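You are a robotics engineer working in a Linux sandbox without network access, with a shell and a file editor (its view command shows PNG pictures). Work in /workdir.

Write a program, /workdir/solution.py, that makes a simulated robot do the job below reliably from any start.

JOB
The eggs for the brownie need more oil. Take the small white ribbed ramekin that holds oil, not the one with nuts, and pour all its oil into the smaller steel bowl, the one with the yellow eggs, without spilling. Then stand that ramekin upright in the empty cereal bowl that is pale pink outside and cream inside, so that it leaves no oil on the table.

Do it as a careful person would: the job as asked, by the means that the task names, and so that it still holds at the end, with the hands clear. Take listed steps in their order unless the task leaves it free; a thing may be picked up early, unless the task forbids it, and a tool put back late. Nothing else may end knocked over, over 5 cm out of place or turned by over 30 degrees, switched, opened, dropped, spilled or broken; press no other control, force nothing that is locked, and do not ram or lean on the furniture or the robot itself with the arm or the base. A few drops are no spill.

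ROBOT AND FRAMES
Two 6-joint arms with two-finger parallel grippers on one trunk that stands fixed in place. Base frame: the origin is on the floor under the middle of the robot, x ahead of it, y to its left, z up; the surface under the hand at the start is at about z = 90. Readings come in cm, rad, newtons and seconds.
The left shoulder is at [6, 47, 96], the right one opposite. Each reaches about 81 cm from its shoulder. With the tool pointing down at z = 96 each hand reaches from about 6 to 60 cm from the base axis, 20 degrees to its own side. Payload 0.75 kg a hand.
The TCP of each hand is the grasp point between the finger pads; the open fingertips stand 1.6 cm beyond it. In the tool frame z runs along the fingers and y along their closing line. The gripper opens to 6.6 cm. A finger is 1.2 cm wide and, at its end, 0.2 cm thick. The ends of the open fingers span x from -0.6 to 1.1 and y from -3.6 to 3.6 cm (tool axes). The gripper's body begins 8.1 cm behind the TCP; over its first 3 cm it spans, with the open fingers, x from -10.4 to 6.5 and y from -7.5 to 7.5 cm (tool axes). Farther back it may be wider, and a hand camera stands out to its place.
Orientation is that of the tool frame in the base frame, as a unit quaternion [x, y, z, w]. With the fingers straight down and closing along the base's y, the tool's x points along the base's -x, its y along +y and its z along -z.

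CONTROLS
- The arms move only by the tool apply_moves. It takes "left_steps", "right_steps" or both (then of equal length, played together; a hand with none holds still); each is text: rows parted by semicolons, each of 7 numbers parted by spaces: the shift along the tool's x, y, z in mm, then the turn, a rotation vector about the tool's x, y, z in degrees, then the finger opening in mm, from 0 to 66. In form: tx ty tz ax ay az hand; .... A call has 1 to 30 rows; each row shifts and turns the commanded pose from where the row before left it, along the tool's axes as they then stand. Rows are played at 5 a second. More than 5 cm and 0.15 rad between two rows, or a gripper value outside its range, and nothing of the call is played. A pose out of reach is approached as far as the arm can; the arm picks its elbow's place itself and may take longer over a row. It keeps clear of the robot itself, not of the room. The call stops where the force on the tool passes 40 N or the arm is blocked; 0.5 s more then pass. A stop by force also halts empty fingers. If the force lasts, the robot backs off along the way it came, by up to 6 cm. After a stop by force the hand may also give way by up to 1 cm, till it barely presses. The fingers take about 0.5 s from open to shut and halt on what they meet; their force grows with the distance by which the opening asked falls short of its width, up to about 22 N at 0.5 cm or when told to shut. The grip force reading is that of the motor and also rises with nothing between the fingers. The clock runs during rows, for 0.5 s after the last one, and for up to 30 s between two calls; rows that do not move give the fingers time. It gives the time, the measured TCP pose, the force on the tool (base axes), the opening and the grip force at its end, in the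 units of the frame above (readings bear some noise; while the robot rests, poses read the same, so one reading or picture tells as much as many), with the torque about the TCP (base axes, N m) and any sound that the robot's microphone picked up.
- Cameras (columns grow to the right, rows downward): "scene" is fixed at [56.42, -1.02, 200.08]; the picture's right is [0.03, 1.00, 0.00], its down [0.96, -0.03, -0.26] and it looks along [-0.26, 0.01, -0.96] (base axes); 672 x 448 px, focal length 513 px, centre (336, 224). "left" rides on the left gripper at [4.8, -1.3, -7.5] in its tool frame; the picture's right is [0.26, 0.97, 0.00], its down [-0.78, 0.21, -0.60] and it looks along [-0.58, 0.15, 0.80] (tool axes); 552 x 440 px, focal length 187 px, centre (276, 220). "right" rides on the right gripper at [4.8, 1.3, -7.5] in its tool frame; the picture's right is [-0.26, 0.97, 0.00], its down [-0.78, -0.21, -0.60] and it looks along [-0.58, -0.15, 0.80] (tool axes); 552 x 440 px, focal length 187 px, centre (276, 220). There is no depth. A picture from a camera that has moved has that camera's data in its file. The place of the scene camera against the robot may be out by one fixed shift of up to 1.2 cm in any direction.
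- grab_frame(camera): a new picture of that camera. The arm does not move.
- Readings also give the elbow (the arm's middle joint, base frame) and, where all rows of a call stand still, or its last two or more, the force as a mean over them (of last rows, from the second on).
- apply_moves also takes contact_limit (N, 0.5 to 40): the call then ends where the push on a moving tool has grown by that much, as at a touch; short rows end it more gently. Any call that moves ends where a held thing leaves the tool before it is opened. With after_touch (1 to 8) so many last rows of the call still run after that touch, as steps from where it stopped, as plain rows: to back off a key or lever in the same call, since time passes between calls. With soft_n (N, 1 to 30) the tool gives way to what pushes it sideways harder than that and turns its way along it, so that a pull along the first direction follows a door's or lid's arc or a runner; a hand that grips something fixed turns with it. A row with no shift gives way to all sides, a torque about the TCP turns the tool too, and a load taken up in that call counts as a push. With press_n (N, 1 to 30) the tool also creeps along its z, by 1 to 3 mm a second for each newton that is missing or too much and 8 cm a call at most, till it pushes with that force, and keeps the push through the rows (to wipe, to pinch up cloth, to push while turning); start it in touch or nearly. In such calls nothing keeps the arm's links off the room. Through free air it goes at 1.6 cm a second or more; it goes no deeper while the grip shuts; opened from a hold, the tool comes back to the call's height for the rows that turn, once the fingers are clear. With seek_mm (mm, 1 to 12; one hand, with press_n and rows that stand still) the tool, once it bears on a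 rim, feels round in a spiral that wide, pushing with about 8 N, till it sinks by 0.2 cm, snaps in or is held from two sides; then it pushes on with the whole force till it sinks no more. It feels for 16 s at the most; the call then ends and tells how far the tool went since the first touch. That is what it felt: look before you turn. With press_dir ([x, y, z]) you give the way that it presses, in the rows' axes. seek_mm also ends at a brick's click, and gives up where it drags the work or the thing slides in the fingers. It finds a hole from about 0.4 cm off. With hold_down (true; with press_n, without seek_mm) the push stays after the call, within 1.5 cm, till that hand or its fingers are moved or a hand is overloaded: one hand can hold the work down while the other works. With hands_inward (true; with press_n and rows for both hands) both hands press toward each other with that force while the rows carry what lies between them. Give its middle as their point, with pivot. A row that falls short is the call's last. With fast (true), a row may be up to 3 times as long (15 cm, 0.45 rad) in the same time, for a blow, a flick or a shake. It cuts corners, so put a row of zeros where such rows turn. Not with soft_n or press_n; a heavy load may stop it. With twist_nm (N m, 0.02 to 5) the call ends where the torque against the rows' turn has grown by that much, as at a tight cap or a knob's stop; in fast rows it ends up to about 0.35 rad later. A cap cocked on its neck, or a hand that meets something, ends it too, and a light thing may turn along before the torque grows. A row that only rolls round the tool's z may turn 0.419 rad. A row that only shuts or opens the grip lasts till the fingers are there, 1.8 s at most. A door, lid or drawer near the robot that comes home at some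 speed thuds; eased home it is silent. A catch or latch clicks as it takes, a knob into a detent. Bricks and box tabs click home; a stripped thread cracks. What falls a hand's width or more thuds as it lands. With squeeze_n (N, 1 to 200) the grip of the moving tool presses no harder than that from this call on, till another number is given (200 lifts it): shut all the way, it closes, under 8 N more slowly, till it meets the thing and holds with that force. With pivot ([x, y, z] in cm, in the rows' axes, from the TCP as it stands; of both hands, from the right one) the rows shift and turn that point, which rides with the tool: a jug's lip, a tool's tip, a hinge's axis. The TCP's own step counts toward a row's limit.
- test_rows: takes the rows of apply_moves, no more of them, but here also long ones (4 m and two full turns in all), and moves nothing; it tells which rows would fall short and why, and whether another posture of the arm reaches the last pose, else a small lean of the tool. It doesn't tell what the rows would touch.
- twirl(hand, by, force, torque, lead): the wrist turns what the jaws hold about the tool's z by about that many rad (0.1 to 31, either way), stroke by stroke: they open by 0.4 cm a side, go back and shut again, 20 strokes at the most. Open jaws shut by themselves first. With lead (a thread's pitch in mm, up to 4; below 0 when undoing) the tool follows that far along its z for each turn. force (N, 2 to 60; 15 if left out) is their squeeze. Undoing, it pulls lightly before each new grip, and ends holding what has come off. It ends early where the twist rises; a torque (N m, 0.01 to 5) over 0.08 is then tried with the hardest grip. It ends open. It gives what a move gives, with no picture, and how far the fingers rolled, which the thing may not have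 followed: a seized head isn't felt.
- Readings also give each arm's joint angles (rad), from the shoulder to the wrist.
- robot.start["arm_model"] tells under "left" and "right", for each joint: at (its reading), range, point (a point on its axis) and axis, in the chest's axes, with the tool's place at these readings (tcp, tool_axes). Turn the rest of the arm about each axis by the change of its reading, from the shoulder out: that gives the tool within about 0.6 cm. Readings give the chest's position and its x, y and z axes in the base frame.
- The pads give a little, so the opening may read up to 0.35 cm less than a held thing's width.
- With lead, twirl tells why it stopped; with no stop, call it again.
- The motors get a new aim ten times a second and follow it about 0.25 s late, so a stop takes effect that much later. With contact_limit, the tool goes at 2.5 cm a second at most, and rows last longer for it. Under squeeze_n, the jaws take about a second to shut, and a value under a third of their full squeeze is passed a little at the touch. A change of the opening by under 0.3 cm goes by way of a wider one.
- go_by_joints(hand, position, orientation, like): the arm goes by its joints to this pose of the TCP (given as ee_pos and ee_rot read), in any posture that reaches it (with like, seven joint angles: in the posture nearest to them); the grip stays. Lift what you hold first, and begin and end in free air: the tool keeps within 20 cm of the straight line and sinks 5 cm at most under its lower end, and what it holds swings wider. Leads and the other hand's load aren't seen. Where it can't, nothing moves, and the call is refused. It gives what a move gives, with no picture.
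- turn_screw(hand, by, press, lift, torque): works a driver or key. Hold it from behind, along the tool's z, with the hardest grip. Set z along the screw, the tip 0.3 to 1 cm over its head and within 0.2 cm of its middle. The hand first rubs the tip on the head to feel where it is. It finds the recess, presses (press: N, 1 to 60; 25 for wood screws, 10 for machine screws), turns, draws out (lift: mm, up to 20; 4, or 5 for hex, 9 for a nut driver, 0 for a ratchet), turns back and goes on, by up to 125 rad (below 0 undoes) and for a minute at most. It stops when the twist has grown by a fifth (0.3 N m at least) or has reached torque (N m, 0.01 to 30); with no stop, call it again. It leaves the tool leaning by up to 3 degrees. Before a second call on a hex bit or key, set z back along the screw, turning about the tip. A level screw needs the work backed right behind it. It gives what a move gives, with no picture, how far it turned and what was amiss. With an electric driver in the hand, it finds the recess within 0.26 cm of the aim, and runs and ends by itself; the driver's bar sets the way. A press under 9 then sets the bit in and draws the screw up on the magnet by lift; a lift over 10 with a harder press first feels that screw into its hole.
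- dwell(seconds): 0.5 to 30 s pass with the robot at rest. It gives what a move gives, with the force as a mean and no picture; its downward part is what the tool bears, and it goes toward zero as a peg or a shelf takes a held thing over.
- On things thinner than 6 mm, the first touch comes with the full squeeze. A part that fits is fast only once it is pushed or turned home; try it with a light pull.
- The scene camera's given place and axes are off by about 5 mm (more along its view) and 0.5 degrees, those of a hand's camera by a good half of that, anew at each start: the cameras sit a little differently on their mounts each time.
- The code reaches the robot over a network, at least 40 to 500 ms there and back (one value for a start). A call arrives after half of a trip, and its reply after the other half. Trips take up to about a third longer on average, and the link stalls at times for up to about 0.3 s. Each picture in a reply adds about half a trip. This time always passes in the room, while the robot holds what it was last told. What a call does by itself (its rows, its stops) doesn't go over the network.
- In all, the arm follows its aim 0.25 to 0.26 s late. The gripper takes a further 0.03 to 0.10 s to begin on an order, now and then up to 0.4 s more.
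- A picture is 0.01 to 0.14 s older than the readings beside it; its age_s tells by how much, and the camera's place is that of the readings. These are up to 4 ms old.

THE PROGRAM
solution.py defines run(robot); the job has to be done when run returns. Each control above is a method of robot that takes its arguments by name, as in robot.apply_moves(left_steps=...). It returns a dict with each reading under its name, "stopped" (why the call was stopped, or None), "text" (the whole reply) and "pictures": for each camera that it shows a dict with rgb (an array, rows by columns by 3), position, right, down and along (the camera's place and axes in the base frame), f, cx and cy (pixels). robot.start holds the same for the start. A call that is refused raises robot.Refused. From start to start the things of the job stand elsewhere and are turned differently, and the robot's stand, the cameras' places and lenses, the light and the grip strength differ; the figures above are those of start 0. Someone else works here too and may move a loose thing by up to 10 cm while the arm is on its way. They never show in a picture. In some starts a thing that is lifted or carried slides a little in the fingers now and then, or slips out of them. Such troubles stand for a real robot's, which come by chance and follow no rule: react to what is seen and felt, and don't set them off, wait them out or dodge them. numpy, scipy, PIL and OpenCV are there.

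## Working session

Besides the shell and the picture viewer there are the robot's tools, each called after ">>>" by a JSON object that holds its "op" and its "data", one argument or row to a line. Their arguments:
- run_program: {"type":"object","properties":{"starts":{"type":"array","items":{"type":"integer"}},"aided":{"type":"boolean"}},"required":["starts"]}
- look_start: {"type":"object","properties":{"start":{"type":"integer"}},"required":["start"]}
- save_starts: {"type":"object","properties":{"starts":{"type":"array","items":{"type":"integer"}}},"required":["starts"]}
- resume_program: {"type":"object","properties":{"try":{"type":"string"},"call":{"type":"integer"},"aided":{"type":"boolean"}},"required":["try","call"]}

Start 0 reads:
t: 0.0
left_ee_pos: [30.02, 47.07, 115.82]
left_ee_rot: [0.0, 1.0, 0.0, -0.004]
left_force: [0.2, 0.4, -0.7]
left_torque: [-0.02, -0.01, 0.01]
left_gripper_width: 6.61
left_finger_force: 0.1
left_joint angles: [-0.002, -0.337, 0.0, 1.585, 0.0, 1.901, -0.003]
left_elbow: [2.15, 47.09, 126.34]
right_ee_pos: [30.04, -46.98, 115.85]
right_ee_rot: [0.002, 1.0, 0.001, -0.003]
right_force: [0.3, -1.0, 0.2]
right_torque: [0.03, -0.09, 0.04]
right_gripper_width: 6.61
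right_finger_force: 0.0
right_joint angles: [0.0, -0.337, 0.0, 1.583, 0.002, 1.901, 0.003]
right_elbow: [1.7, -47.08, 126.61]
chest position: [-0.01, 0.02, 95.99]
chest axes: [[1.0, 0.0, 0.0], [0.0, 1.0, 0.0], [0.0, 0.0, 1.0]]
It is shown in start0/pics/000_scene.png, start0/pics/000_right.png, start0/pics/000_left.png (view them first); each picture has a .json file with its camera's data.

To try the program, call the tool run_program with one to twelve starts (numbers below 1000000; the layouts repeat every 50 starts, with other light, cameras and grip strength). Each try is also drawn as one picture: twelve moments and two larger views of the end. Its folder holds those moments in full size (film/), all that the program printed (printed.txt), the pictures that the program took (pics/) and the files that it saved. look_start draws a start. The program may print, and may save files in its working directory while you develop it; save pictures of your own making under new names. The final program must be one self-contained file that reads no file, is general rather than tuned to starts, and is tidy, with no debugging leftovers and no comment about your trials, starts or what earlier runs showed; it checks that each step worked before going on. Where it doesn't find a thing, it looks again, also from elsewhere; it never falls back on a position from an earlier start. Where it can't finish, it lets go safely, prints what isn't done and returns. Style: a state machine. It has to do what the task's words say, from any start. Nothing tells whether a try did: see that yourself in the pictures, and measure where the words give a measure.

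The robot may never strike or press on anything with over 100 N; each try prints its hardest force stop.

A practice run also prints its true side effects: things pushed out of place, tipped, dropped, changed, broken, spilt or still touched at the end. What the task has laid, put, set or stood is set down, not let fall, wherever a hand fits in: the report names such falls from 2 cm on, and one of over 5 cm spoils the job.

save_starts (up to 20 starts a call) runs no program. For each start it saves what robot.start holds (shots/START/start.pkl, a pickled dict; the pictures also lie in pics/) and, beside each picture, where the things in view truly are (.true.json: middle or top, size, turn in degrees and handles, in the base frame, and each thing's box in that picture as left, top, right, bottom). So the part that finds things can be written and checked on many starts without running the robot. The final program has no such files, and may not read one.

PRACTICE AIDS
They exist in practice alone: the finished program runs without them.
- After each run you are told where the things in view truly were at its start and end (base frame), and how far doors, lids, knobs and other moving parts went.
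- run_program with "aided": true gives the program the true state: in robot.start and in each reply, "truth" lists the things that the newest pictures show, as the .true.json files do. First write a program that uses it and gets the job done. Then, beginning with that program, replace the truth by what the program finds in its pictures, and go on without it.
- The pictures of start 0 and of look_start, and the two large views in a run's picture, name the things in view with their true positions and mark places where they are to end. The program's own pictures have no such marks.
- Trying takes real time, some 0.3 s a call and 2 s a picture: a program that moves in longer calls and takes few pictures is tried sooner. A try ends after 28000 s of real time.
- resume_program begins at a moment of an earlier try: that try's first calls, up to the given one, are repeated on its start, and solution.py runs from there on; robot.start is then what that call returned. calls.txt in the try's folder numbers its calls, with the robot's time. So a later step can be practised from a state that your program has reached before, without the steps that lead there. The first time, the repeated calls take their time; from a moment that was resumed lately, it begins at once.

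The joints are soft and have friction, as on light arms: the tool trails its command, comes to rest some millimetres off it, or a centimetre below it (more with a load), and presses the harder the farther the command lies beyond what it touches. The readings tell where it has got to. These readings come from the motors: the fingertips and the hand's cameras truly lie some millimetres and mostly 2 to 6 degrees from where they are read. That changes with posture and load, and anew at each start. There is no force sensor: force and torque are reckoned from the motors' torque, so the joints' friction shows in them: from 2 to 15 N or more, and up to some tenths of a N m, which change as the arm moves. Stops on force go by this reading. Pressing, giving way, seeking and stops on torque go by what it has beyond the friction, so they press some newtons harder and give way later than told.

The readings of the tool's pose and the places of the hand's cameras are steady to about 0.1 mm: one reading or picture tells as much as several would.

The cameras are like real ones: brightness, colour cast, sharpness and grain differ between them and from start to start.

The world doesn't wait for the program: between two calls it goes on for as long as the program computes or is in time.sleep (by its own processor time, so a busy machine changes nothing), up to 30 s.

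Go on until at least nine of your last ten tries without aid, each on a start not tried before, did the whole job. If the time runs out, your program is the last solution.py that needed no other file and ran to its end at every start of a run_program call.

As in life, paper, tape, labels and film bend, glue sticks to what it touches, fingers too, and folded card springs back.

```bash
cd /workdir; ls -laR . | head -50; cat start0/pics/*.json; nproc; python3 -c "import cv2, scipy, numpy; print(cv2.__version__, scipy.__version__, numpy.__version__)"
```

```text
.:
total 16
drwxr-xr-x  4 agent agent 4096 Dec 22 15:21 .
drwxr-xr-x 22 root  root  4096 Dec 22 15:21 ..
drwxr-xr-x  2 agent agent 4096 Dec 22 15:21 pics
drwxr-xr-x  3 agent agent 4096 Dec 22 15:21 start0

./pics:
total 8
drwxr-xr-x 2 agent agent 4096 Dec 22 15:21 .
drwxr-xr-x 4 agent agent 4096 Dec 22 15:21 ..

./start0:
total 12
drwxr-xr-x 3 agent agent 4096 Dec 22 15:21 .
drwxr-xr-x 4 agent agent 4096 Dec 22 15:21 ..
drwxr-xr-x 2 agent agent 4096 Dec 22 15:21 pics

./start0/pics:
total 952
drwxr-xr-x 2 agent agent   4096 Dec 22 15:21 .
drwxr-xr-x 3 agent agent   4096 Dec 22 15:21 ..
-rw-r--r-- 1 agent agent    196 Jan  1  1970 000_left.json
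-rw-r--r-- 1 agent agent 298475 Jan  1  1970 000_left.png
-rw-r--r-- 1 agent agent    199 Jan  1  1970 000_right.json
-rw-r--r-- 1 agent agent 276218 Jan  1  1970 000_right.png
-rw-r--r-- 1 agent agent    194 Jan  1  1970 000_scene.json
-rw-r--r-- 1 agent agent 372854 Jan  1  1970 000_scene.png
{"position": [25.21, 45.77, 123.32], "right": [-0.2571, 0.9664, 0.0011], "down": [0.7788, 0.2064, 0.5924], "along": [0.5722, 0.1532, -0.8057], "f": 186.9, "cx": 276.0, "cy": 220.0, "age_s": 0.026}{"position": [25.32, -45.67, 123.32], "right": [0.2578, 0.9663, -0.0001], "down": [0.7783, -0.2076, 0.5925], "along": [0.5725, -0.1529, -0.8055], "f": 186.9, "cx": 276.0, "cy": 220.0, "age_s": 0.024}{"position": [56.42, -1.02, 200.08], "right": [0.0268, 0.9996, 0.0], "down": [0.9644, -0.0258, -0.2633], "along": [-0.2632, 0.007, -0.9647], "f": 512.8, "cx": 336.0, "cy": 224.0, "age_s": 0.076}2
4.12.0 1.16.1 2.3.5
```

View /workdir/start0/pics/000_scene.png

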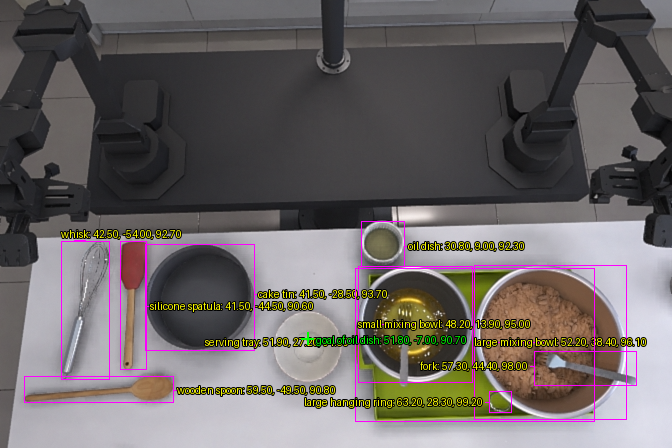

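View /workdir/start0/pics/000_right.png

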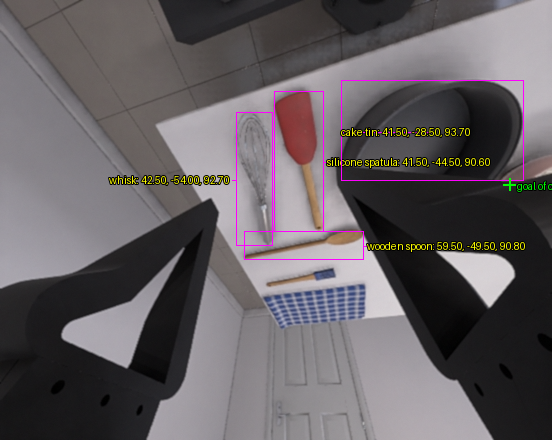

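View /workdir/start0/pics/000_left.png

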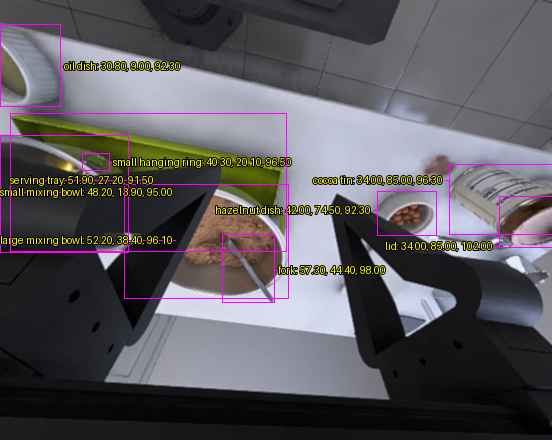

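>>> {"op": "save_starts", "data": {
  "starts": [0,1,2,3,4,5,6,7,8,9,10,11,12,13,14,15,16,17,18,19]
}}

```text
shots/0: start.pkl, pics/000_scene.true.json, pics/000_right.true.json, pics/000_left.true.json
shots/1: start.pkl, pics/000_scene.true.json, pics/000_right.true.json, pics/000_left.true.json
shots/2: start.pkl, pics/000_scene.true.json, pics/000_right.true.json, pics/000_left.true.json
shots/3: start.pkl, pics/000_scene.true.json, pics/000_right.true.json, pics/000_left.true.json
shots/4: start.pkl, pics/000_scene.true.json, pics/000_right.true.json, pics/000_left.true.json
shots/5: start.pkl, pics/000_scene.true.json, pics/000_right.true.json, pics/000_left.true.json
shots/6: start.pkl, pics/000_scene.true.json, pics/000_right.true.json, pics/000_left.true.json
shots/7: start.pkl, pics/000_scene.true.json, pics/000_right.true.json, pics/000_left.true.json
shots/8: start.pkl, pics/000_scene.true.json, pics/000_right.true.json, pics/000_left.true.json
shots/9: start.pkl, pics/000_scene.true.json, pics/000_right.true.json, pics/000_left.true.json
shots/10: start.pkl, pics/000_scene.true.json, pics/000_right.true.json, pics/000_left.true.json
shots/11: start.pkl, pics/000_scene.true.json, pics/000_right.true.json, pics/000_left.true.json
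shots/12: start.pkl, pics/000_scene.true.json, pics/000_right.true.json, pics/000_left.true.json
shots/13: start.pkl, pics/000_scene.true.json, pics/000_right.true.json, pics/000_left.true.json
shots/14: start.pkl, pics/000_scene.true.json, pics/000_right.true.json, pics/000_left.true.json
shots/15: start.pkl, pics/000_scene.true.json, pics/000_right.true.json, pics/000_left.true.json
shots/16: start.pkl, pics/000_scene.true.json, pics/000_right.true.json, pics/000_left.true.json
shots/17: start.pkl, pics/000_scene.true.json, pics/000_right.true.json, pics/000_left.true.json
shots/18: start.pkl, pics/000_scene.true.json, pics/000_right.true.json, pics/000_left.true.json
shots/19: start.pkl, pics/000_scene.true.json, pics/000_right.true.json, pics/000_left.true.json
```

```bash
cd /workdir; ls shots/0 shots/0/pics; cat shots/0/pics/000_scene.true.json; echo; cat shots/0/pics/000_left.true.json; python3 -c "
import pickle
d=pickle.load(open('shots/0/start.pkl','rb'))
for k,v in d.items():
    if k=='pictures':
        for c,p in v.items(): print(c,{a:(b if a!='rgb' else b.shape) for a,b in p.items()})
    else: print(k,repr(v))
"
```

```text
shots/0:
pics
start.pkl

shots/0/pics:
000_left.json
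000_left.png
000_left.true.json
000_right.json
000_right.png
000_right.true.json
000_scene.json
000_scene.png
000_scene.true.json
{"time_s": 0.0, "things": [{"name": "oil dish", "centre": [30.8, 9.0, 92.3], "size": [9.0, 8.8, 4.6], "yaw": -3.0, "tilt": 0, "foot_top_z": [90.0, 94.6], "box": [361, 221, 404, 266]}, {"name": "small mixing bowl", "centre": [48.2, 13.9, 95.0], "size": [21.9, 21.9, 9.2], "yaw": 90.0, "tilt": 0, "foot_top_z": [90.4, 99.6], "box": [358, 266, 472, 382]}, {"name": "pink bowl", "top": [51.8, -7.0, 90.7], "size": [4.9, 4.9], "yaw": 96.0}, {"name": "silicone spatula", "centre": [41.5, -44.5, 90.6], "size": [26.6, 5.4, 1.3], "yaw": -178.0, "tilt": 0, "foot_top_z": [90.0, 91.3], "handles": [[46.4, -44.3, 90.7]], "box": [120, 241, 146, 369]}, {"name": "whisk", "centre": [42.5, -54.0, 92.7], "size": [28.9, 5.6, 5.3], "yaw": 168.0, "tilt": 0, "foot_top_z": [90.0, 95.3], "handles": [[50.4, -55.5, 91.4]], "box": [61, 241, 109, 379]}, {"name": "large mixing bowl", "centre": [52.2, 38.4, 96.1], "size": [28.0, 28.0, 11.5], "yaw": 90.0, "tilt": 0, "foot_top_z": [90.4, 101.9], "box": [474, 265, 626, 419]}, {"name": "cake tin", "centre": [41.5, -28.5, 93.7], "size": [21.0, 20.7, 7.5], "yaw": 90.0, "tilt": 0, "foot_top_z": [90.0, 97.5], "box": [145, 244, 254, 350]}, {"name": "fork", "centre": [57.3, 44.4, 98.0], "size": [19.8, 2.8, 1.7], "yaw": -111.0, "tilt": 138, "foot_top_z": [90.8, 105.2], "box": [534, 351, 636, 385]}, {"name": "small hanging ring", "centre": [40.3, 20.1, 96.5], "moves": "turns", "axis": [-0.62, -0.79, 0.0], "pivot": [40.3, 20.1, 98.1], "now": 90.0, "shut_open": [8.0, 100.0]}, {"name": "wooden spoon", "centre": [59.5, -49.5, 90.8], "size": [29.9, 4.8, 1.6], "yaw": 93.0, "tilt": 0, "foot_top_z": [90.0, 91.6], "handles": [[59.8, -55.4, 90.6]], "box":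 [24, 376, 173, 402]}, {"name": "hazelnut dish", "centre": [42.0, 74.5, 92.3], "size": [9.0, 8.8, 4.6], "yaw": 90.0, "tilt": 0, "foot_top_z": [90.0, 94.6]}, {"name": "serving tray", "centre": [51.9, 27.2, 91.5], "size": [49.7, 29.0, 3.0], "yaw": 90.0, "tilt": 0, "foot_top_z": [90.0, 93.0], "handles": [[51.7, 3.0, 92.6], [52.1, 51.5, 92.6]], "box": [355, 268, 594, 421]}, {"name": "lid", "centre": [34.0, 85.0, 102.0], "size": [8.6, 8.6, 1.8], "yaw": 75.0, "tilt": 0, "foot_top_z": [101.1, 102.9]}, {"name": "large hanging ring", "centre": [63.2, 28.3, 99.2], "moves": "turns", "axis": [0.68, 0.74, 0.0], "pivot": [61.9, 29.6, 100.4], "now": 33.0, "shut_open": [8.0, 100.0], "box": [489, 391, 511, 412]}, {"name": "cocoa tin", "centre": [34.0, 85.0, 96.3], "size": [7.8, 7.8, 12.6], "yaw": 75.0, "tilt": 0, "foot_top_z": [90.0, 102.6]}]}
{"time_s": 0.0, "things": [{"name": "oil dish", "centre": [30.8, 9.0, 92.3], "size": [9.0, 8.8, 4.6], "yaw": -3.0, "tilt": 0, "foot_top_z": [90.0, 94.6], "box": [0, 24, 60, 106]}, {"name": "small mixing bowl", "centre": [48.2, 13.9, 95.0], "size": [21.9, 21.9, 9.2], "yaw": 90.0, "tilt": 0, "foot_top_z": [90.4, 99.6], "box": [0, 135, 128, 252]}, {"name": "pink bowl", "top": [51.8, -7.0, 90.7], "size": [4.9, 4.9], "yaw": 96.0}, {"name": "silicone spatula", "centre": [41.5, -44.5, 90.6], "size": [26.6, 5.4, 1.3], "yaw": -178.0, "tilt": 0, "foot_top_z": [90.0, 91.3], "handles": [[46.4, -44.3, 90.7]]}, {"name": "whisk", "centre": [42.5, -54.0, 92.7], "size": [28.9, 5.6, 5.3], "yaw": 168.0, "tilt": 0, "foot_top_z": [90.0, 95.3], "handles": [[50.4, -55.5, 91.4]]}, {"name": "large mixing bowl", "centre": [52.2, 38.4, 96.1], "size": [28.0, 28.0, 11.5], "yaw": 90.0, "tilt": 0, "foot_top_z": [90.4, 101.9], "box": [124, 184, 288, 298]}, {"name": "cake tin", "centre":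 [41.5, -28.5, 93.7], "size": [21.0, 20.7, 7.5], "yaw": 90.0, "tilt": 0, "foot_top_z": [90.0, 97.5]}, {"name": "fork", "centre": [57.3, 44.4, 98.0], "size": [19.8, 2.8, 1.7], "yaw": -111.0, "tilt": 138, "foot_top_z": [90.8, 105.2], "box": [222, 234, 274, 302]}, {"name": "small hanging ring", "centre": [40.3, 20.1, 96.5], "moves": "turns", "axis": [-0.62, -0.79, 0.0], "pivot": [40.3, 20.1, 98.1], "now": 90.0, "shut_open": [8.0, 100.0], "box": [82, 153, 109, 170]}, {"name": "wooden spoon", "centre": [59.5, -49.5, 90.8], "size": [29.9, 4.8, 1.6], "yaw": 93.0, "tilt": 0, "foot_top_z": [90.0, 91.6], "handles": [[59.8, -55.4, 90.6]]}, {"name": "hazelnut dish", "centre": [42.0, 74.5, 92.3], "size": [9.0, 8.8, 4.6], "yaw": 90.0, "tilt": 0, "foot_top_z": [90.0, 94.6], "box": [377, 191, 436, 235]}, {"name": "serving tray", "centre": [51.9, 27.2, 91.5], "size": [49.7, 29.0, 3.0], "yaw": 90.0, "tilt": 0, "foot_top_z": [90.0, 93.0], "handles": [[51.7, 3.0, 92.6], [52.1, 51.5, 92.6]], "box": [10, 113, 286, 251]}, {"name": "lid", "centre": [34.0, 85.0, 102.0], "size": [8.6, 8.6, 1.8], "yaw": 75.0, "tilt": 0, "foot_top_z": [101.1, 102.9], "box": [499, 196, 552, 247]}, {"name": "large hanging ring", "centre": [63.2, 28.3, 99.2], "moves": "turns", "axis": [0.68, 0.74, 0.0], "pivot": [61.9, 29.6, 100.4], "now": 33.0, "shut_open": [8.0, 100.0]}, {"name": "cocoa tin", "centre": [34.0, 85.0, 96.3], "size": [7.8, 7.8, 12.6], "yaw": 75.0, "tilt": 0, "foot_top_z": [90.0, 102.6], "box": [449, 164, 552, 234]}]}stopped None
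text 't: 0.0\nleft_ee_pos: [30.02, 47.07, 115.82]\nleft_ee_rot: [0.0, 1.0, 0.0, -0.004]\nleft_force: [0.2, 0.4, -0.7]\nleft_torque: [-0.02, -0.01, 0.01]\nleft_gripper_width: 6.61\nleft_finger_force: 0.1\nleft_joint angles: [-0.002, -0.337, 0.0, 1.585, 0.0, 1.901, -0.003]\nleft_elbow: [2.15, 47.09, 126.34]\nright_ee_pos: [30.04, -46.98, 115.85]\nright_ee_rot: [0.002, 1.0, 0.001, -0.003]\nright_force: [0.3, -1.0, 0.2]\nright_torque: [0.03, -0.09, 0.04]\nright_gripper_width: 6.61\nright_finger_force: 0.0\nright_joint angles: [0.0, -0.337, 0.0, 1.583, 0.002, 1.901, 0.003]\nright_elbow: [1.7, -47.08, 126.61]\nchest position: [-0.01, 0.02, 95.99]\nchest axes: [[1.0, 0.0, 0.0], [0.0, 1.0, 0.0], [0.0, 0.0, 1.0]]'
t 0.0
left_ee_pos [30.02, 47.07, 115.82]
left_ee_rot [0.0, 1.0, 0.0, -0.004]
left_force [0.2, 0.4, -0.7]
left_torque [-0.02, -0.01, 0.01]
left_gripper_width 6.61
left_finger_force 0.1
left_joint angles [-0.002, -0.337, 0.0, 1.585, 0.0, 1.901, -0.003]
left_elbow [2.15, 47.09, 126.34]
right_ee_pos [30.04, -46.98, 115.85]
right_ee_rot [0.002, 1.0, 0.001, -0.003]
right_force [0.3, -1.0, 0.2]
right_torque [0.03, -0.09, 0.04]
right_gripper_width 6.61
right_finger_force 0.0
right_joint angles [0.0, -0.337, 0.0, 1.583, 0.002, 1.901, 0.003]
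right_elbow [1.7, -47.08, 126.61]
chest position [-0.01, 0.02, 95.99]
chest axes [[1.0, 0.0, 0.0], [0.0, 1.0, 0.0], [0.0, 0.0, 1.0]]
scene {'position': array([ 56.42,  -1.02, 200.08]), 'right': array([0.0268, 0.9996, 0.    ]), 'down': array([ 0.9644, -0.0258, -0.2633]), 'along': array([-0.2632,  0.007 , -0.9647]), 'f': 512.8, 'cx': 336.0, 'cy': 224.0, 'age_s': 0.076, 'rgb': (448, 672, 3)}
right {'position': array([ 25.32, -45.67, 123.32]), 'right': array([ 2.578e-01,  9.663e-01, -1.000e-04]), 'down': array([ 0.7783, -0.2076,  0.5925]), 'along': array([ 0.5725, -0.1529, -0.8055]), 'f': 186.9, 'cx': 276.0, 'cy': 220.0, 'age_s': 0.024, 'rgb': (440, 552, 3)}
left {'position': array([ 25.21,  45.77, 123.32]), 'right': array([-0.2571,  0.9664,  0.0011]), 'down': array([0.7788, 0.2064, 0.5924]), 'along': array([ 0.5722,  0.1532, -0.8057]), 'f': 186.9, 'cx': 276.0, 'cy': 220.0, 'age_s': 0.026, 'rgb': (440, 552, 3)}
arm_model {'left': {'at': [-0.00209, -0.33702, 0.0, 1.58458, 0.00035, 1.90119, -0.00314], 'range': [[-3.05433, 3.05433], [-1.81514, 1.22173], [0.0, 0.0], [0.03491, 3.10669], [-3.05433, 3.05433], [-1.8326, 2.19911], [-3.05433, 3.05433]], 'point': [[6.0, 47.0, -4.8], [6.0, 47.0, 0.0], [6.0, 47.0, 0.0], [1.7, 46.99, 30.28], [20.66, 47.03, 36.63], [30.15, 47.05, 39.81], [30.07, 47.05, 29.33]], 'axis': [[0.0, 0.0, -1.0], [-0.0021, 1.0, 0.0], [0.0, 0.0, 0.0], [-0.0021, 1.0, 0.0], [-0.9482, -0.002, -0.3176], [-0.002, 1.0, -0.0004], [0.0071, 0.0004, 1.0]], 'slides': [False, False, False, False, False, False, False], 'tcp': [30.01, 47.04, 19.83], 'tool_axes': [[-1.0, 0.0004, 0.0064], [0.0004, 1.0, -0.0004], [-0.0064, -0.0004, -1.0]]}, 'right': {'at': [-0.00035, -0.3365, 0.0, 1.58336, 0.00105, 1.90154, 0.00279], 'range': [[-3.05433, 3.05433], [-1.81514, 1.22173], [0.0, 0.0], [0.03491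, 3.10669], [-3.05433, 3.05433], [-1.8326, 2.19911], [-3.05433, 3.05433]], 'point': [[6.0, -47.0, -4.81], [6.0, -47.0, 0.0], [6.0, -47.0, 0.0], [1.72, -47.0, 30.28], [20.68, -47.0, 36.65], [30.16, -47.01, 39.83], [30.09, -47.0, 29.36]], 'axis': [[0.0, 0.0, 1.0], [0.0003, 1.0, 0.0], [0.0, 0.0, 0.0], [0.0003, 1.0, 0.0], [0.948, -0.0003, 0.3182], [0.0, 1.0, 0.001], [-0.0068, 0.001, -1.0]], 'slides': [False, False, False, False, False, False, False], 'tcp': [30.03, -46.99, 19.86], 'tool_axes': [[-1.0, 0.0036, 0.006], [0.0036, 1.0, 0.0009], [-0.006, 0.001, -1.0]]}}
```

```bash
cd /workdir; mkdir -p dev; cat > dev/mont.py <<'E'
import pickle,sys,numpy as np,cv2
def load(s): return pickle.load(open(f'/workdir/shots/{s}/start.pkl','rb'))
if __name__=='__main__':
    ss=[int(a) for a in sys.argv[2:]]
    ims=[]
    for s in ss:
        im=load(s)['pictures']['scene']['rgb'][170:].copy()
        cv2.putText(im,str(s),(5,20),0,0.7,(255,255,0),2)
        ims.append(im)
    rows=[np.hstack(ims[i:i+2]) for i in range(0,len(ims),2)]
    cv2.imwrite(sys.argv[1],np.vstack(rows)[:,:,::-1])
E
python3 dev/mont.py dev/m0.png 0 1 2 3 4 5 6 7 8 9; python3 dev/mont.py dev/m1.png 10 11 12 13 14 15 16 17 18 19
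```

```text
(no output)
```

View /workdir/dev/m0.png

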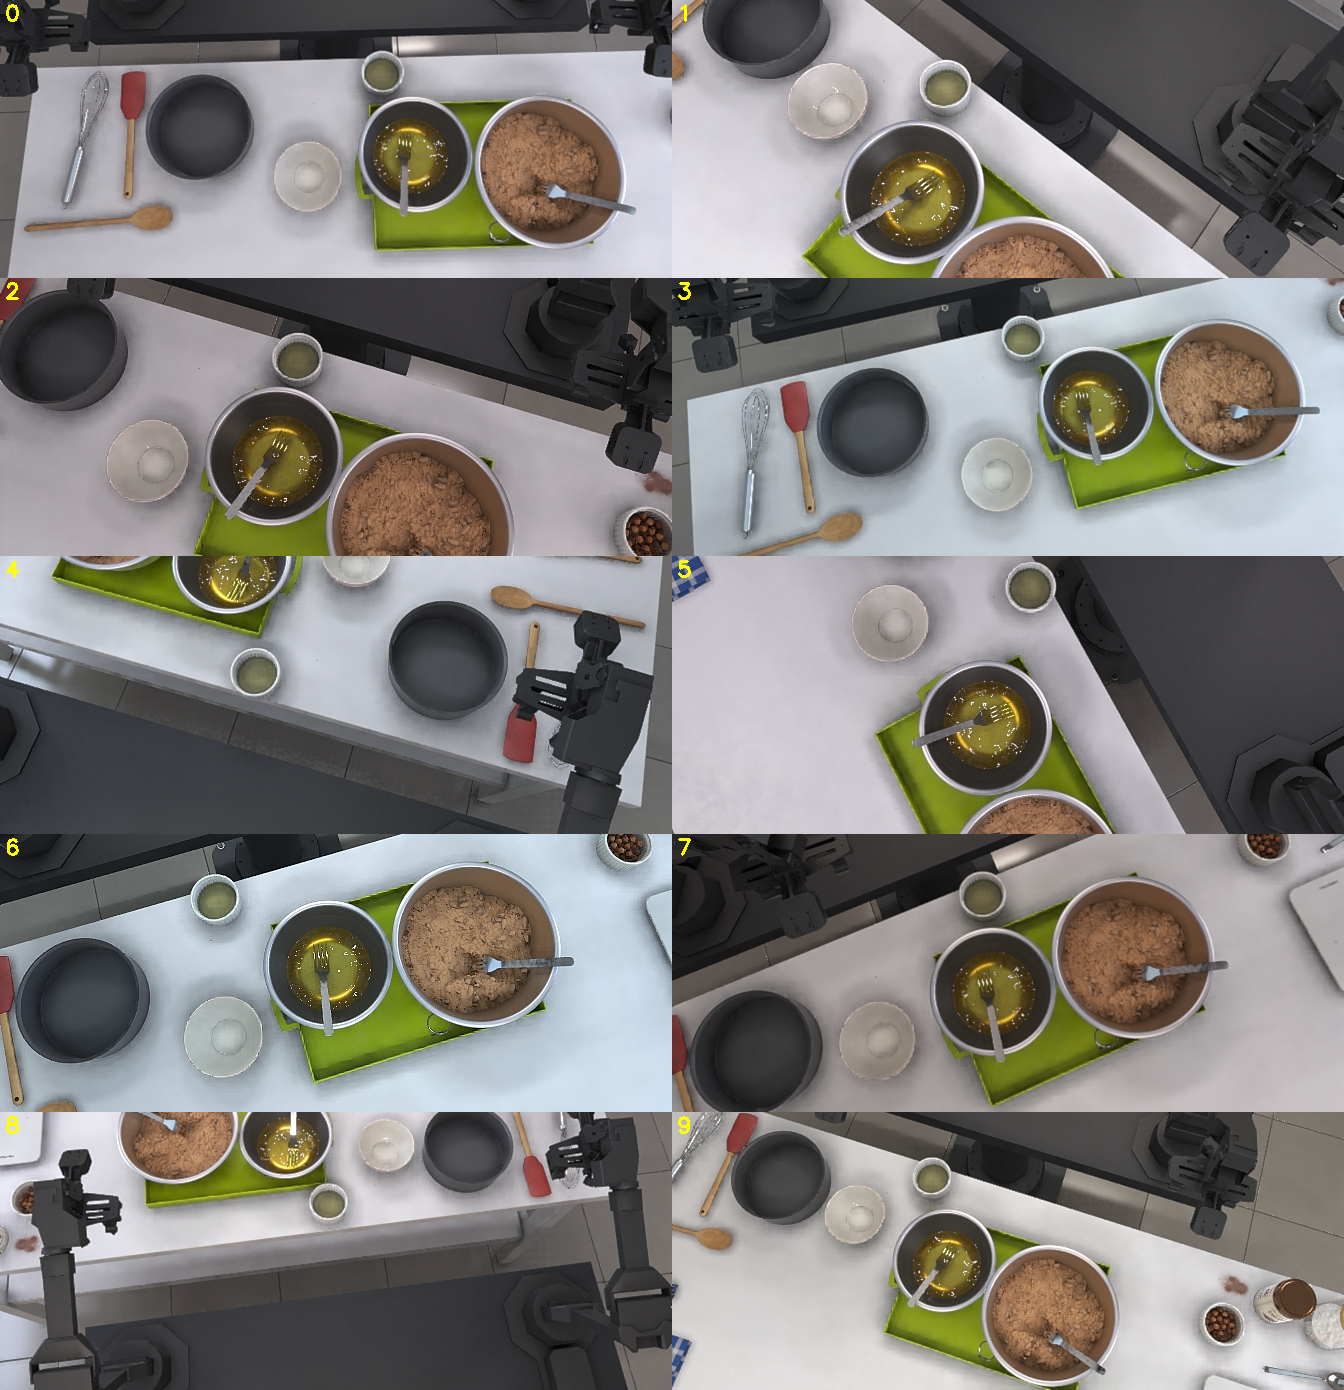

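View /workdir/dev/m1.png

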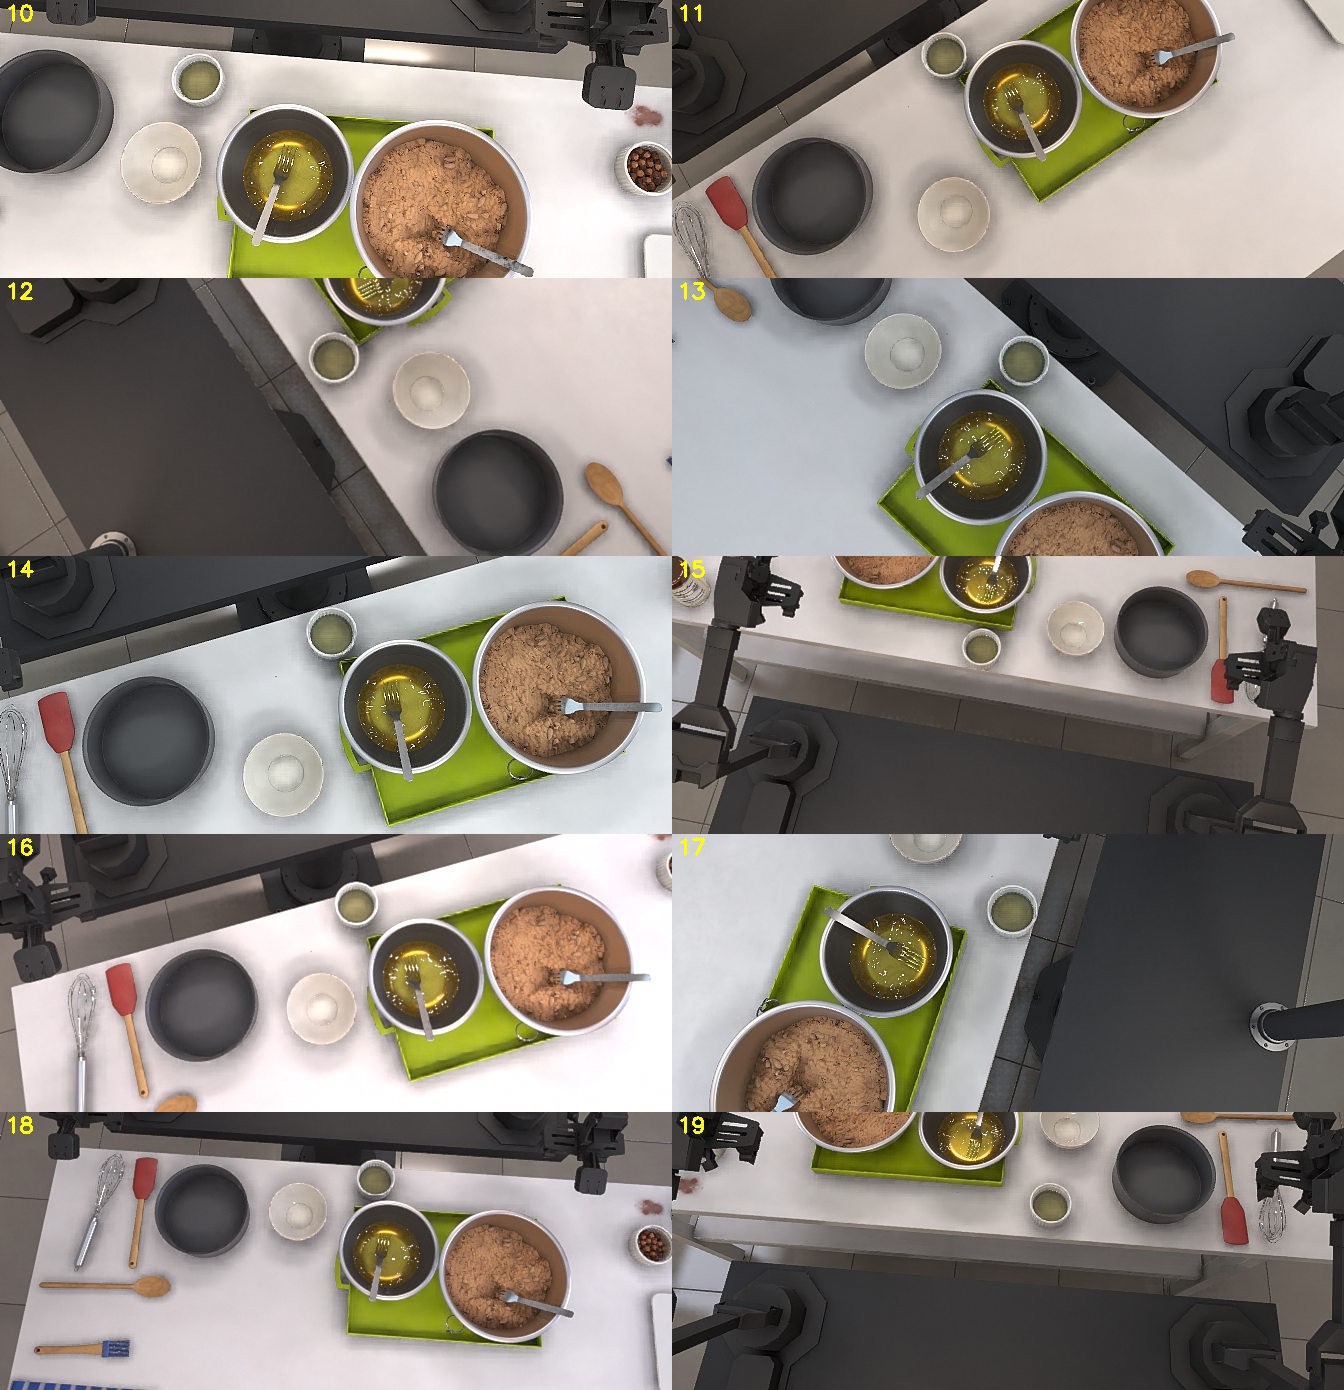

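```bash
cd /workdir; cat > dev/tab.py <<'E'
import json,sys,pickle,numpy as np
for s in map(int,sys.argv[1:]):
    T={t['name']:t for t in json.load(open(f'shots/{s}/pics/000_scene.true.json'))['things']}
    d=pickle.load(open(f'shots/{s}/start.pkl','rb'))
    p=d['pictures']['scene']
    g=lambda n:T[n].get('centre',T[n].get('top')) if n in T else None
    print(s,'oil',g('oil dish'),T['oil dish']['size'],T['oil dish']['yaw'],'bowl',g('small mixing bowl'),T['small mixing bowl']['size'][0],'pink',g('pink bowl'),'tin',g('cake tin'),'cam',p['position'],p['f'],d['chest position'],d['left_ee_pos'])
print(T.keys())
E
python3 dev/tab.py $(seq 0 19)
```

```text
0 oil [30.8, 9.0, 92.3] [9.0, 8.8, 4.6] -3.0 bowl [48.2, 13.9, 95.0] 21.9 pink [51.8, -7.0, 90.7] tin [41.5, -28.5, 93.7] cam [ 56.42  -1.02 200.08] 512.8 [-0.01, 0.02, 95.99] [30.02, 47.07, 115.82]
1 oil [36.0, -0.3, 92.3] [9.0, 8.8, 4.6] -7.0 bowl [53.2, 8.9, 95.0] 21.9 pink [50.9, -13.2, 90.7] tin [46.5, -33.5, 93.7] cam [ 59.59  33.16 192.85] 615.4 [0.01, 0.0, 95.99] [30.09, 47.0, 119.73]
2 oil [30.3, 1.4, 92.3] [9.0, 8.8, 4.6] -180.0 bowl [48.2, 3.9, 95.0] 21.9 pink [54.9, -16.0, 90.7] tin [41.5, -38.5, 93.7] cam [ 62.09  18.79 197.35] 615.4 [0.01, -0.0, 96.02] [30.04, 46.95, 115.82]
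3 oil [35.8, -0.9, 92.3] [9.0, 8.8, 4.6] 91.0 bowl [53.2, 8.9, 95.0] 21.9 pink [61.6, -12.5, 90.7] tin [46.5, -33.5, 93.7] cam [ 67.63 -12.22 197.94] 525.5 [-0.0, -0.01, 95.99] [30.04, 47.01, 115.82]
4 oil [30.0, -1.2, 92.3] [9.0, 8.8, 4.6] 91.0 bowl [48.2, 8.9, 95.0] 21.9 pink [57.3, -12.4, 90.7] tin [41.5, -33.5, 93.7] cam [  6.11 -22.84 196.15] 580.5 [-0.0, 0.0, 96.01] [30.07, 46.99, 115.86]
5 oil [30.0, -8.7, 92.3] [9.0, 8.8, 4.6] -91.0 bowl [48.2, 8.9, 95.0] 21.9 pink [54.6, -14.5, 90.7] tin [41.5, -33.5, 93.7] cam [ 40.27   4.49 201.32] 615.4 [-0.0, -0.01, 96.01] [30.05, 47.07, 119.74]
6 oil [35.0, -12.5, 92.3] [9.0, 8.8, 4.6] 89.0 bowl [53.2, 3.9, 95.0] 21.9 pink [59.5, -16.5, 90.7] tin [46.5, -38.5, 93.7] cam [ 66.88   1.91 196.88] 574.2 [0.02, -0.0, 95.99] [30.05, 47.02, 119.7]
7 oil [30.4, 9.0, 92.3] [9.0, 8.8, 4.6] 92.0 bowl [48.2, 3.9, 95.0] 21.9 pink [48.1, -18.1, 90.7] tin [41.5, -38.5, 93.7] cam [ 56.89   2.94 196.03] 549.5 [-0.01, -0.01, 95.99] [30.03, 47.03, 119.77]
8 oil [37.2, 1.0, 92.3] [9.0, 8.8, 4.6] 90.0 bowl [53.2, 8.9, 95.0] 21.9 pink [49.1, -14.4, 90.7] tin [46.5, -33.5, 93.7] cam [ -9.19   6.12 229.37] 615.4 [0.0, 0.01, 96.01] [30.03, 46.98, 115.81]
9 oil [35.4, -6.2, 92.3] [9.0, 8.8, 4.6] 93.0 bowl [53.2, 3.9, 95.0] 21.9 pink [49.4, -19.0, 90.7] tin [46.5, -38.5, 93.7] cam [ 70.96  23.37 228.91] 615.4 [0.01, -0.0, 96.0] [30.1, 47.04, 119.7]
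10 oil [33.1, -8.7, 92.3] [9.0, 8.8, 4.6] -179.0 bowl [48.2, 8.9, 95.0] 21.9 pink [48.2, -12.0, 90.7] tin [41.5, -33.5, 93.7] cam [ 56.37  17.29 194.37] 590.0 [0.0, 0.02, 96.0] [30.08, 46.98, 119.73]
11 oil [32.2, 1.0, 92.3] [9.0, 8.8, 4.6] 90.0 bowl [48.2, 8.9, 95.0] 21.9 pink [58.9, -13.4, 90.7] tin [41.5, -33.5, 93.7] cam [ 54.31   1.66 201.33] 548.5 [0.0, 0.03, 96.0] [30.03, 47.0, 115.84]
12 oil [32.2, 6.0, 92.3] [9.0, 8.8, 4.6] 90.0 bowl [48.2, 13.9, 95.0] 21.9 pink [42.7, -8.4, 90.7] tin [41.5, -28.5, 93.7] cam [ 21.64  -9.06 201.81] 615.4 [-0.01, 0.0, 95.99] [30.02, 47.01, 115.83]
13 oil [31.1, 3.4, 92.3] [9.0, 8.8, 4.6] -2.0 bowl [48.2, 8.9, 95.0] 21.9 pink [44.1, -13.3, 90.7] tin [41.5, -33.5, 93.7] cam [ 43.41  10.35 202.08] 615.4 [0.02, 0.0, 95.99] [30.04, 46.98, 115.8]
14 oil [32.2, 1.0, 92.3] [9.0, 8.8, 4.6] 90.0 bowl [48.2, 8.9, 95.0] 21.9 pink [53.2, -13.4, 90.7] tin [41.5, -33.5, 93.7] cam [ 52.87  -4.28 200.95] 615.4 [0.0, -0.0, 96.01] [30.06, 47.05, 115.79]
15 oil [35.9, 6.9, 92.3] [9.0, 8.8, 4.6] 175.0 bowl [53.2, 8.9, 95.0] 21.9 pink [43.7, -13.9, 90.7] tin [46.5, -33.5, 93.7] cam [ -7.07  -7.12 230.41] 615.4 [0.02, -0.02, 96.0] [30.05, 46.99, 115.83]
16 oil [35.2, 0.8, 92.3] [9.0, 8.8, 4.6] 6.0 bowl [53.2, 8.9, 95.0] 21.9 pink [53.5, -11.7, 90.7] tin [46.5, -33.5, 93.7] cam [ 58.99 -10.61 200.74] 532.1 [-0.0, -0.0, 96.01] [29.99, 46.96, 115.84]
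17 oil [30.7, -4.8, 92.3] [9.0, 8.8, 4.6] -92.0 bowl [48.2, 8.9, 95.0] 21.9 pink [49.8, -14.5, 90.7] tin [41.5, -33.5, 93.7] cam [ 24.15  19.31 199.17] 615.4 [-0.0, -0.01, 95.99] [30.02, 46.96, 115.79]
18 oil [30.7, 10.5, 92.3] [9.0, 8.8, 4.6] -5.0 bowl [48.2, 13.9, 95.0] 21.9 pink [40.3, -6.8, 90.7] tin [41.5, -28.5, 93.7] cam [ 71.87   3.55 231.6 ] 615.4 [-0.01, -0.01, 95.98] [30.04, 47.03, 115.78]
19 oil [33.1, -9.8, 92.3] [9.0, 8.8, 4.6] -107.0 bowl [48.2, 8.9, 95.0] 21.9 pink [52.5, -13.0, 90.7] tin [41.5, -33.5, 93.7] cam [ -1.02  -3.23 196.59] 502.4 [0.01, 0.01, 96.03] [30.02, 46.98, 115.83]
dict_keys(['oil dish', 'small mixing bowl', 'pink bowl', 'silicone spatula', 'cake tin', 'whisk', 'large mixing bowl', 'fork', 'hazelnut dish', 'lid', 'cocoa tin', 'wooden spoon', 'serving tray'])
```

>>> {"op": "look_start", "data": {
  "start": 4
}}

```text
t: 0.0
left_ee_pos: [30.07, 46.99, 115.86]
left_ee_rot: [-0.001, 1.0, 0.001, -0.002]
left_force: [-0.1, -0.3, 0.5]
left_torque: [-0.03, 0.05, -0.02]
left_gripper_width: 6.6
left_finger_force: 0.1
left_joint angles: [0.002, -0.339, 0.0, 1.585, -0.002, 1.899, 0.002]
left_elbow: [1.99, 46.9, 126.35]
right_ee_pos: [30.05, -47.02, 115.85]
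right_ee_rot: [-0.002, 1.0, -0.001, -0.003]
right_force: [0.9, 0.6, 0.1]
right_torque: [0.03, 0.02, -0.03]
right_gripper_width: 6.58
right_finger_force: 0.0
right_joint angles: [0.0, -0.335, 0.0, 1.583, -0.002, 1.901, -0.003]
right_elbow: [1.52, -47.14, 126.53]
chest position: [-0.0, 0.0, 96.01]
chest axes: [[1.0, 0.0, 0.0], [0.0, 1.0, 0.0], [0.0, 0.0, 1.0]]
pictures: runs/002_start4/pics/000_scene.png, runs/002_start4/pics/000_right.png, runs/002_start4/pics/000_left.png
```

View /workdir/runs/002_start4/pics/000_scene.png

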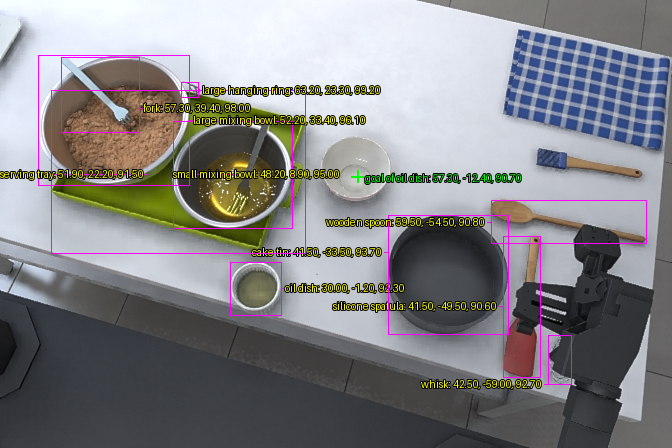

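```bash
cd /workdir; cat > dev/crop.py <<'E'
import pickle,sys,numpy as np,cv2,json
def proj(p,X):
    d=np.asarray(X,float)-p['position']
    z=d@p['along']; return np.stack([p['cx']+p['f']*(d@p['right'])/z,p['cy']+p['f']*(d@p['down'])/z],-1)
rows=[]
for n,r in (('oil dish',40),('pink bowl',55),('small mixing bowl',85)):
    ims=[]
    for s in (1,4,10,19):
        p=pickle.load(open(f'shots/{s}/start.pkl','rb'))['pictures']['scene']
        T={t['name']:t for t in json.load(open(f'shots/{s}/pics/000_scene.true.json'))['things']}
        c=proj(p,T[n].get('centre',T[n].get('top')))
        im=cv2.getRectSubPix(p['rgb'],(2*r,2*r),tuple(c))
        ims.append(cv2.resize(im,(360,360),interpolation=cv2.INTER_CUBIC))
    rows.append(np.hstack(ims))
cv2.imwrite('dev/c.png',np.vstack(rows)[:,:,::-1])
E
python3 dev/crop.py
```

```text
(no output)
```

View /workdir/dev/c.png

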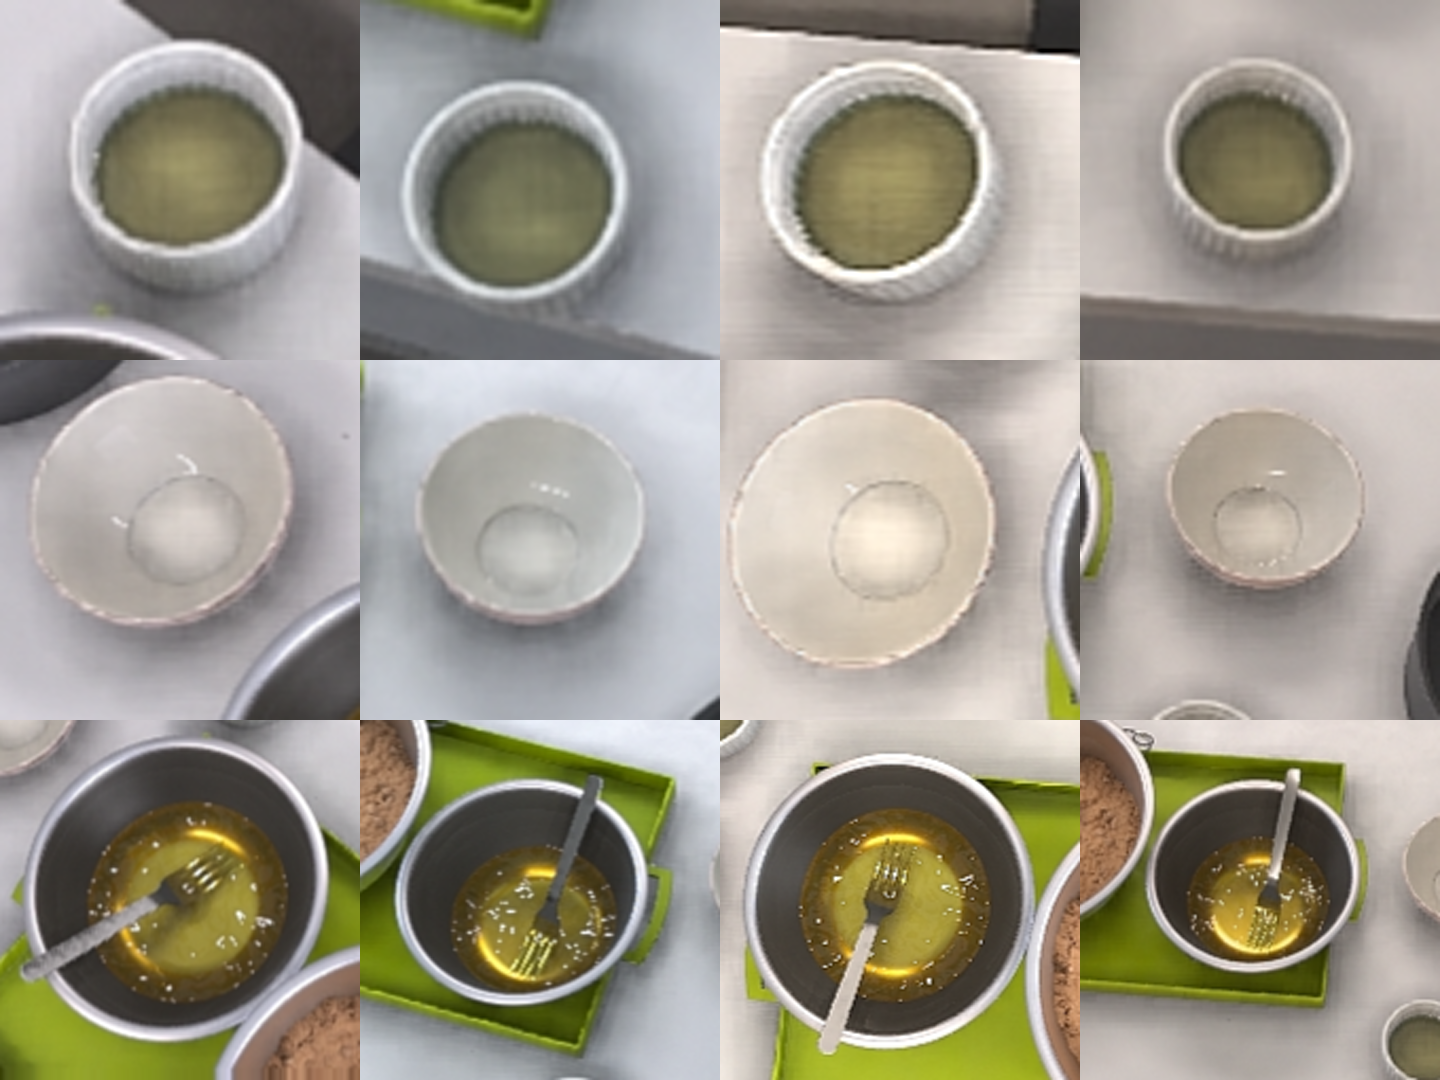

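```bash
cd /workdir; cat > dev/base.py <<'E'
import numpy as np, cv2, pickle, time
from scipy.spatial.transform import Rotation as Rot
np.set_printoptions(precision=2, suppress=True, linewidth=160)
def Rz(a): return Rot.from_rotvec([0,0,a]).as_matrix()
def Ry(a): return Rot.from_rotvec([0,a,0]).as_matrix()
def Rx(a): return Rot.from_rotvec([a,0,0]).as_matrix()
DOWN=np.diag([-1.,1,-1])
def leaned(az,lean): return Rz(np.radians(az))@Ry(-np.radians(lean))@DOWN
LOG=[]
class Hand:
    def __init__(s,robot,side):
        s.robot,s.side=robot,side
        s.take(robot.start); s.cp,s.cR=s.p.copy(),s.R.copy(); s.open=66
    def take(s,r):
        s.r=r; s.p=np.array(r[s.side+'_ee_pos']); s.R=Rot.from_quat(r[s.side+'_ee_rot']).as_matrix()
    def go(s,p,R,open=None,step=3.,turn=0.1,still=0,tag='',**kw):
        return s.path([(p,R)],open,step,turn,still,tag,**kw)
    def path(s,poses,open=None,step=3.,turn=0.1,still=0,tag='',**kw):
        if open is not None: s.open=open
        rows=[]
        for p,R in poses:
            p=np.array(p,float)
            rv=Rot.from_matrix(s.cR.T@R).as_rotvec()
            n=max(1,int(np.ceil(max(np.linalg.norm(p-s.cp)/step,np.linalg.norm(rv)/turn))))
            d=(p-s.cp)/n
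            for i in range(n):
                rows.append([*(10*s.cR.T@d),*np.degrees(rv/n),s.open])
                s.cR=s.cR@Rot.from_rotvec(rv/n).as_matrix()
            s.cp=p
        rows+=[[0]*6+[s.open]]*still
        for i in range(0,len(rows),30):
            r=s.robot.apply_moves(**{s.side+'_steps':'; '.join(' '.join('%.3f'%v for v in w) for w in rows[i:i+30])},**kw)
            s.take(r)
            if r['stopped']: break
        print(tag,'t',r['t'],'cmd',s.cp,'err',s.p-s.cp,'rot',np.degrees(Rot.from_matrix(s.R@s.cR.T).as_rotvec()),'F',r[s.side+'_force'],'w',r[s.side+'_gripper_width'],r[s.side+'_finger_force'],'q',r[s.side+'_joint angles'],r['stopped'],list(r['pictures']))
        LOG.append((tag,s.cp.copy(),s.cR.copy(),r))
        return r
    def snap(s,cam,tag=''):
        r=s.robot.grab_frame(camera=cam); LOG.append((tag,s.cp.copy(),s.cR.copy(),r))
        if 'truth' in r:
            print('  truth',tag,[(t['centre'],t['tilt'],t['yaw']) for t in r['truth'] if t['name']=='oil dish'])
        return r
def truth(r):
    t=r['truth']
    if isinstance(t,dict): t=t['things']
    return {a['name']:a for a in t}
def dump(): pickle.dump(LOG,open('log.pkl','wb'))
E
cat > dev/e1.py <<'E'
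def run(robot):
    T=truth(robot.start); print(robot.start['truth'])
    h=Hand(robot,'right'); l=Hand(robot,'left')
    c=np.array(T['oil dish']['centre']); k=np.array(T['pink bowl']['top'])
    try:
        az=np.degrees(np.arctan2(k[1]+47,k[0]-6))
        R=leaned(az,30)
        r=h.go([k[0]-3,k[1]-3,110],R,tag='pink'); print(r['text'])
        r=h.snap('right'); print(r.keys()); print(r['text'])
        h.go(h.cp,R,tag='same'); h.go(h.cp,R,tag='same')
        h.go([k[0]-3,k[1]-3,103],R,tag='pink'); h.snap('right')
        az=np.degrees(np.arctan2(c[1]+47,c[0]-6))
        R=leaned(az,30)
        h.go([c[0],c[1]-8,110],R,tag='oil'); h.snap('right')
        g=c+4.2*R[:,1]
        h.go([g[0],g[1],103],R,tag='oil',open=30); h.snap('right'); h.snap('scene')
        h.go([g[0],g[1],99],R,tag='oil'); h.snap('right')
        h.go(h.cp,R,tag='shut',open=0,still=2); h.snap('right')
        l.go([20,25,108],leaned(-70,20),tag='left');l.go([20,20,100],leaned(-70,30),tag='left'); l.snap('left')
        print(robot.test_rows(right_steps='0 0 300 0 0 0 0')['text'])
    finally: dump()
E
cat dev/base.py dev/e1.py > solution.py
```

```text
(no output)
```

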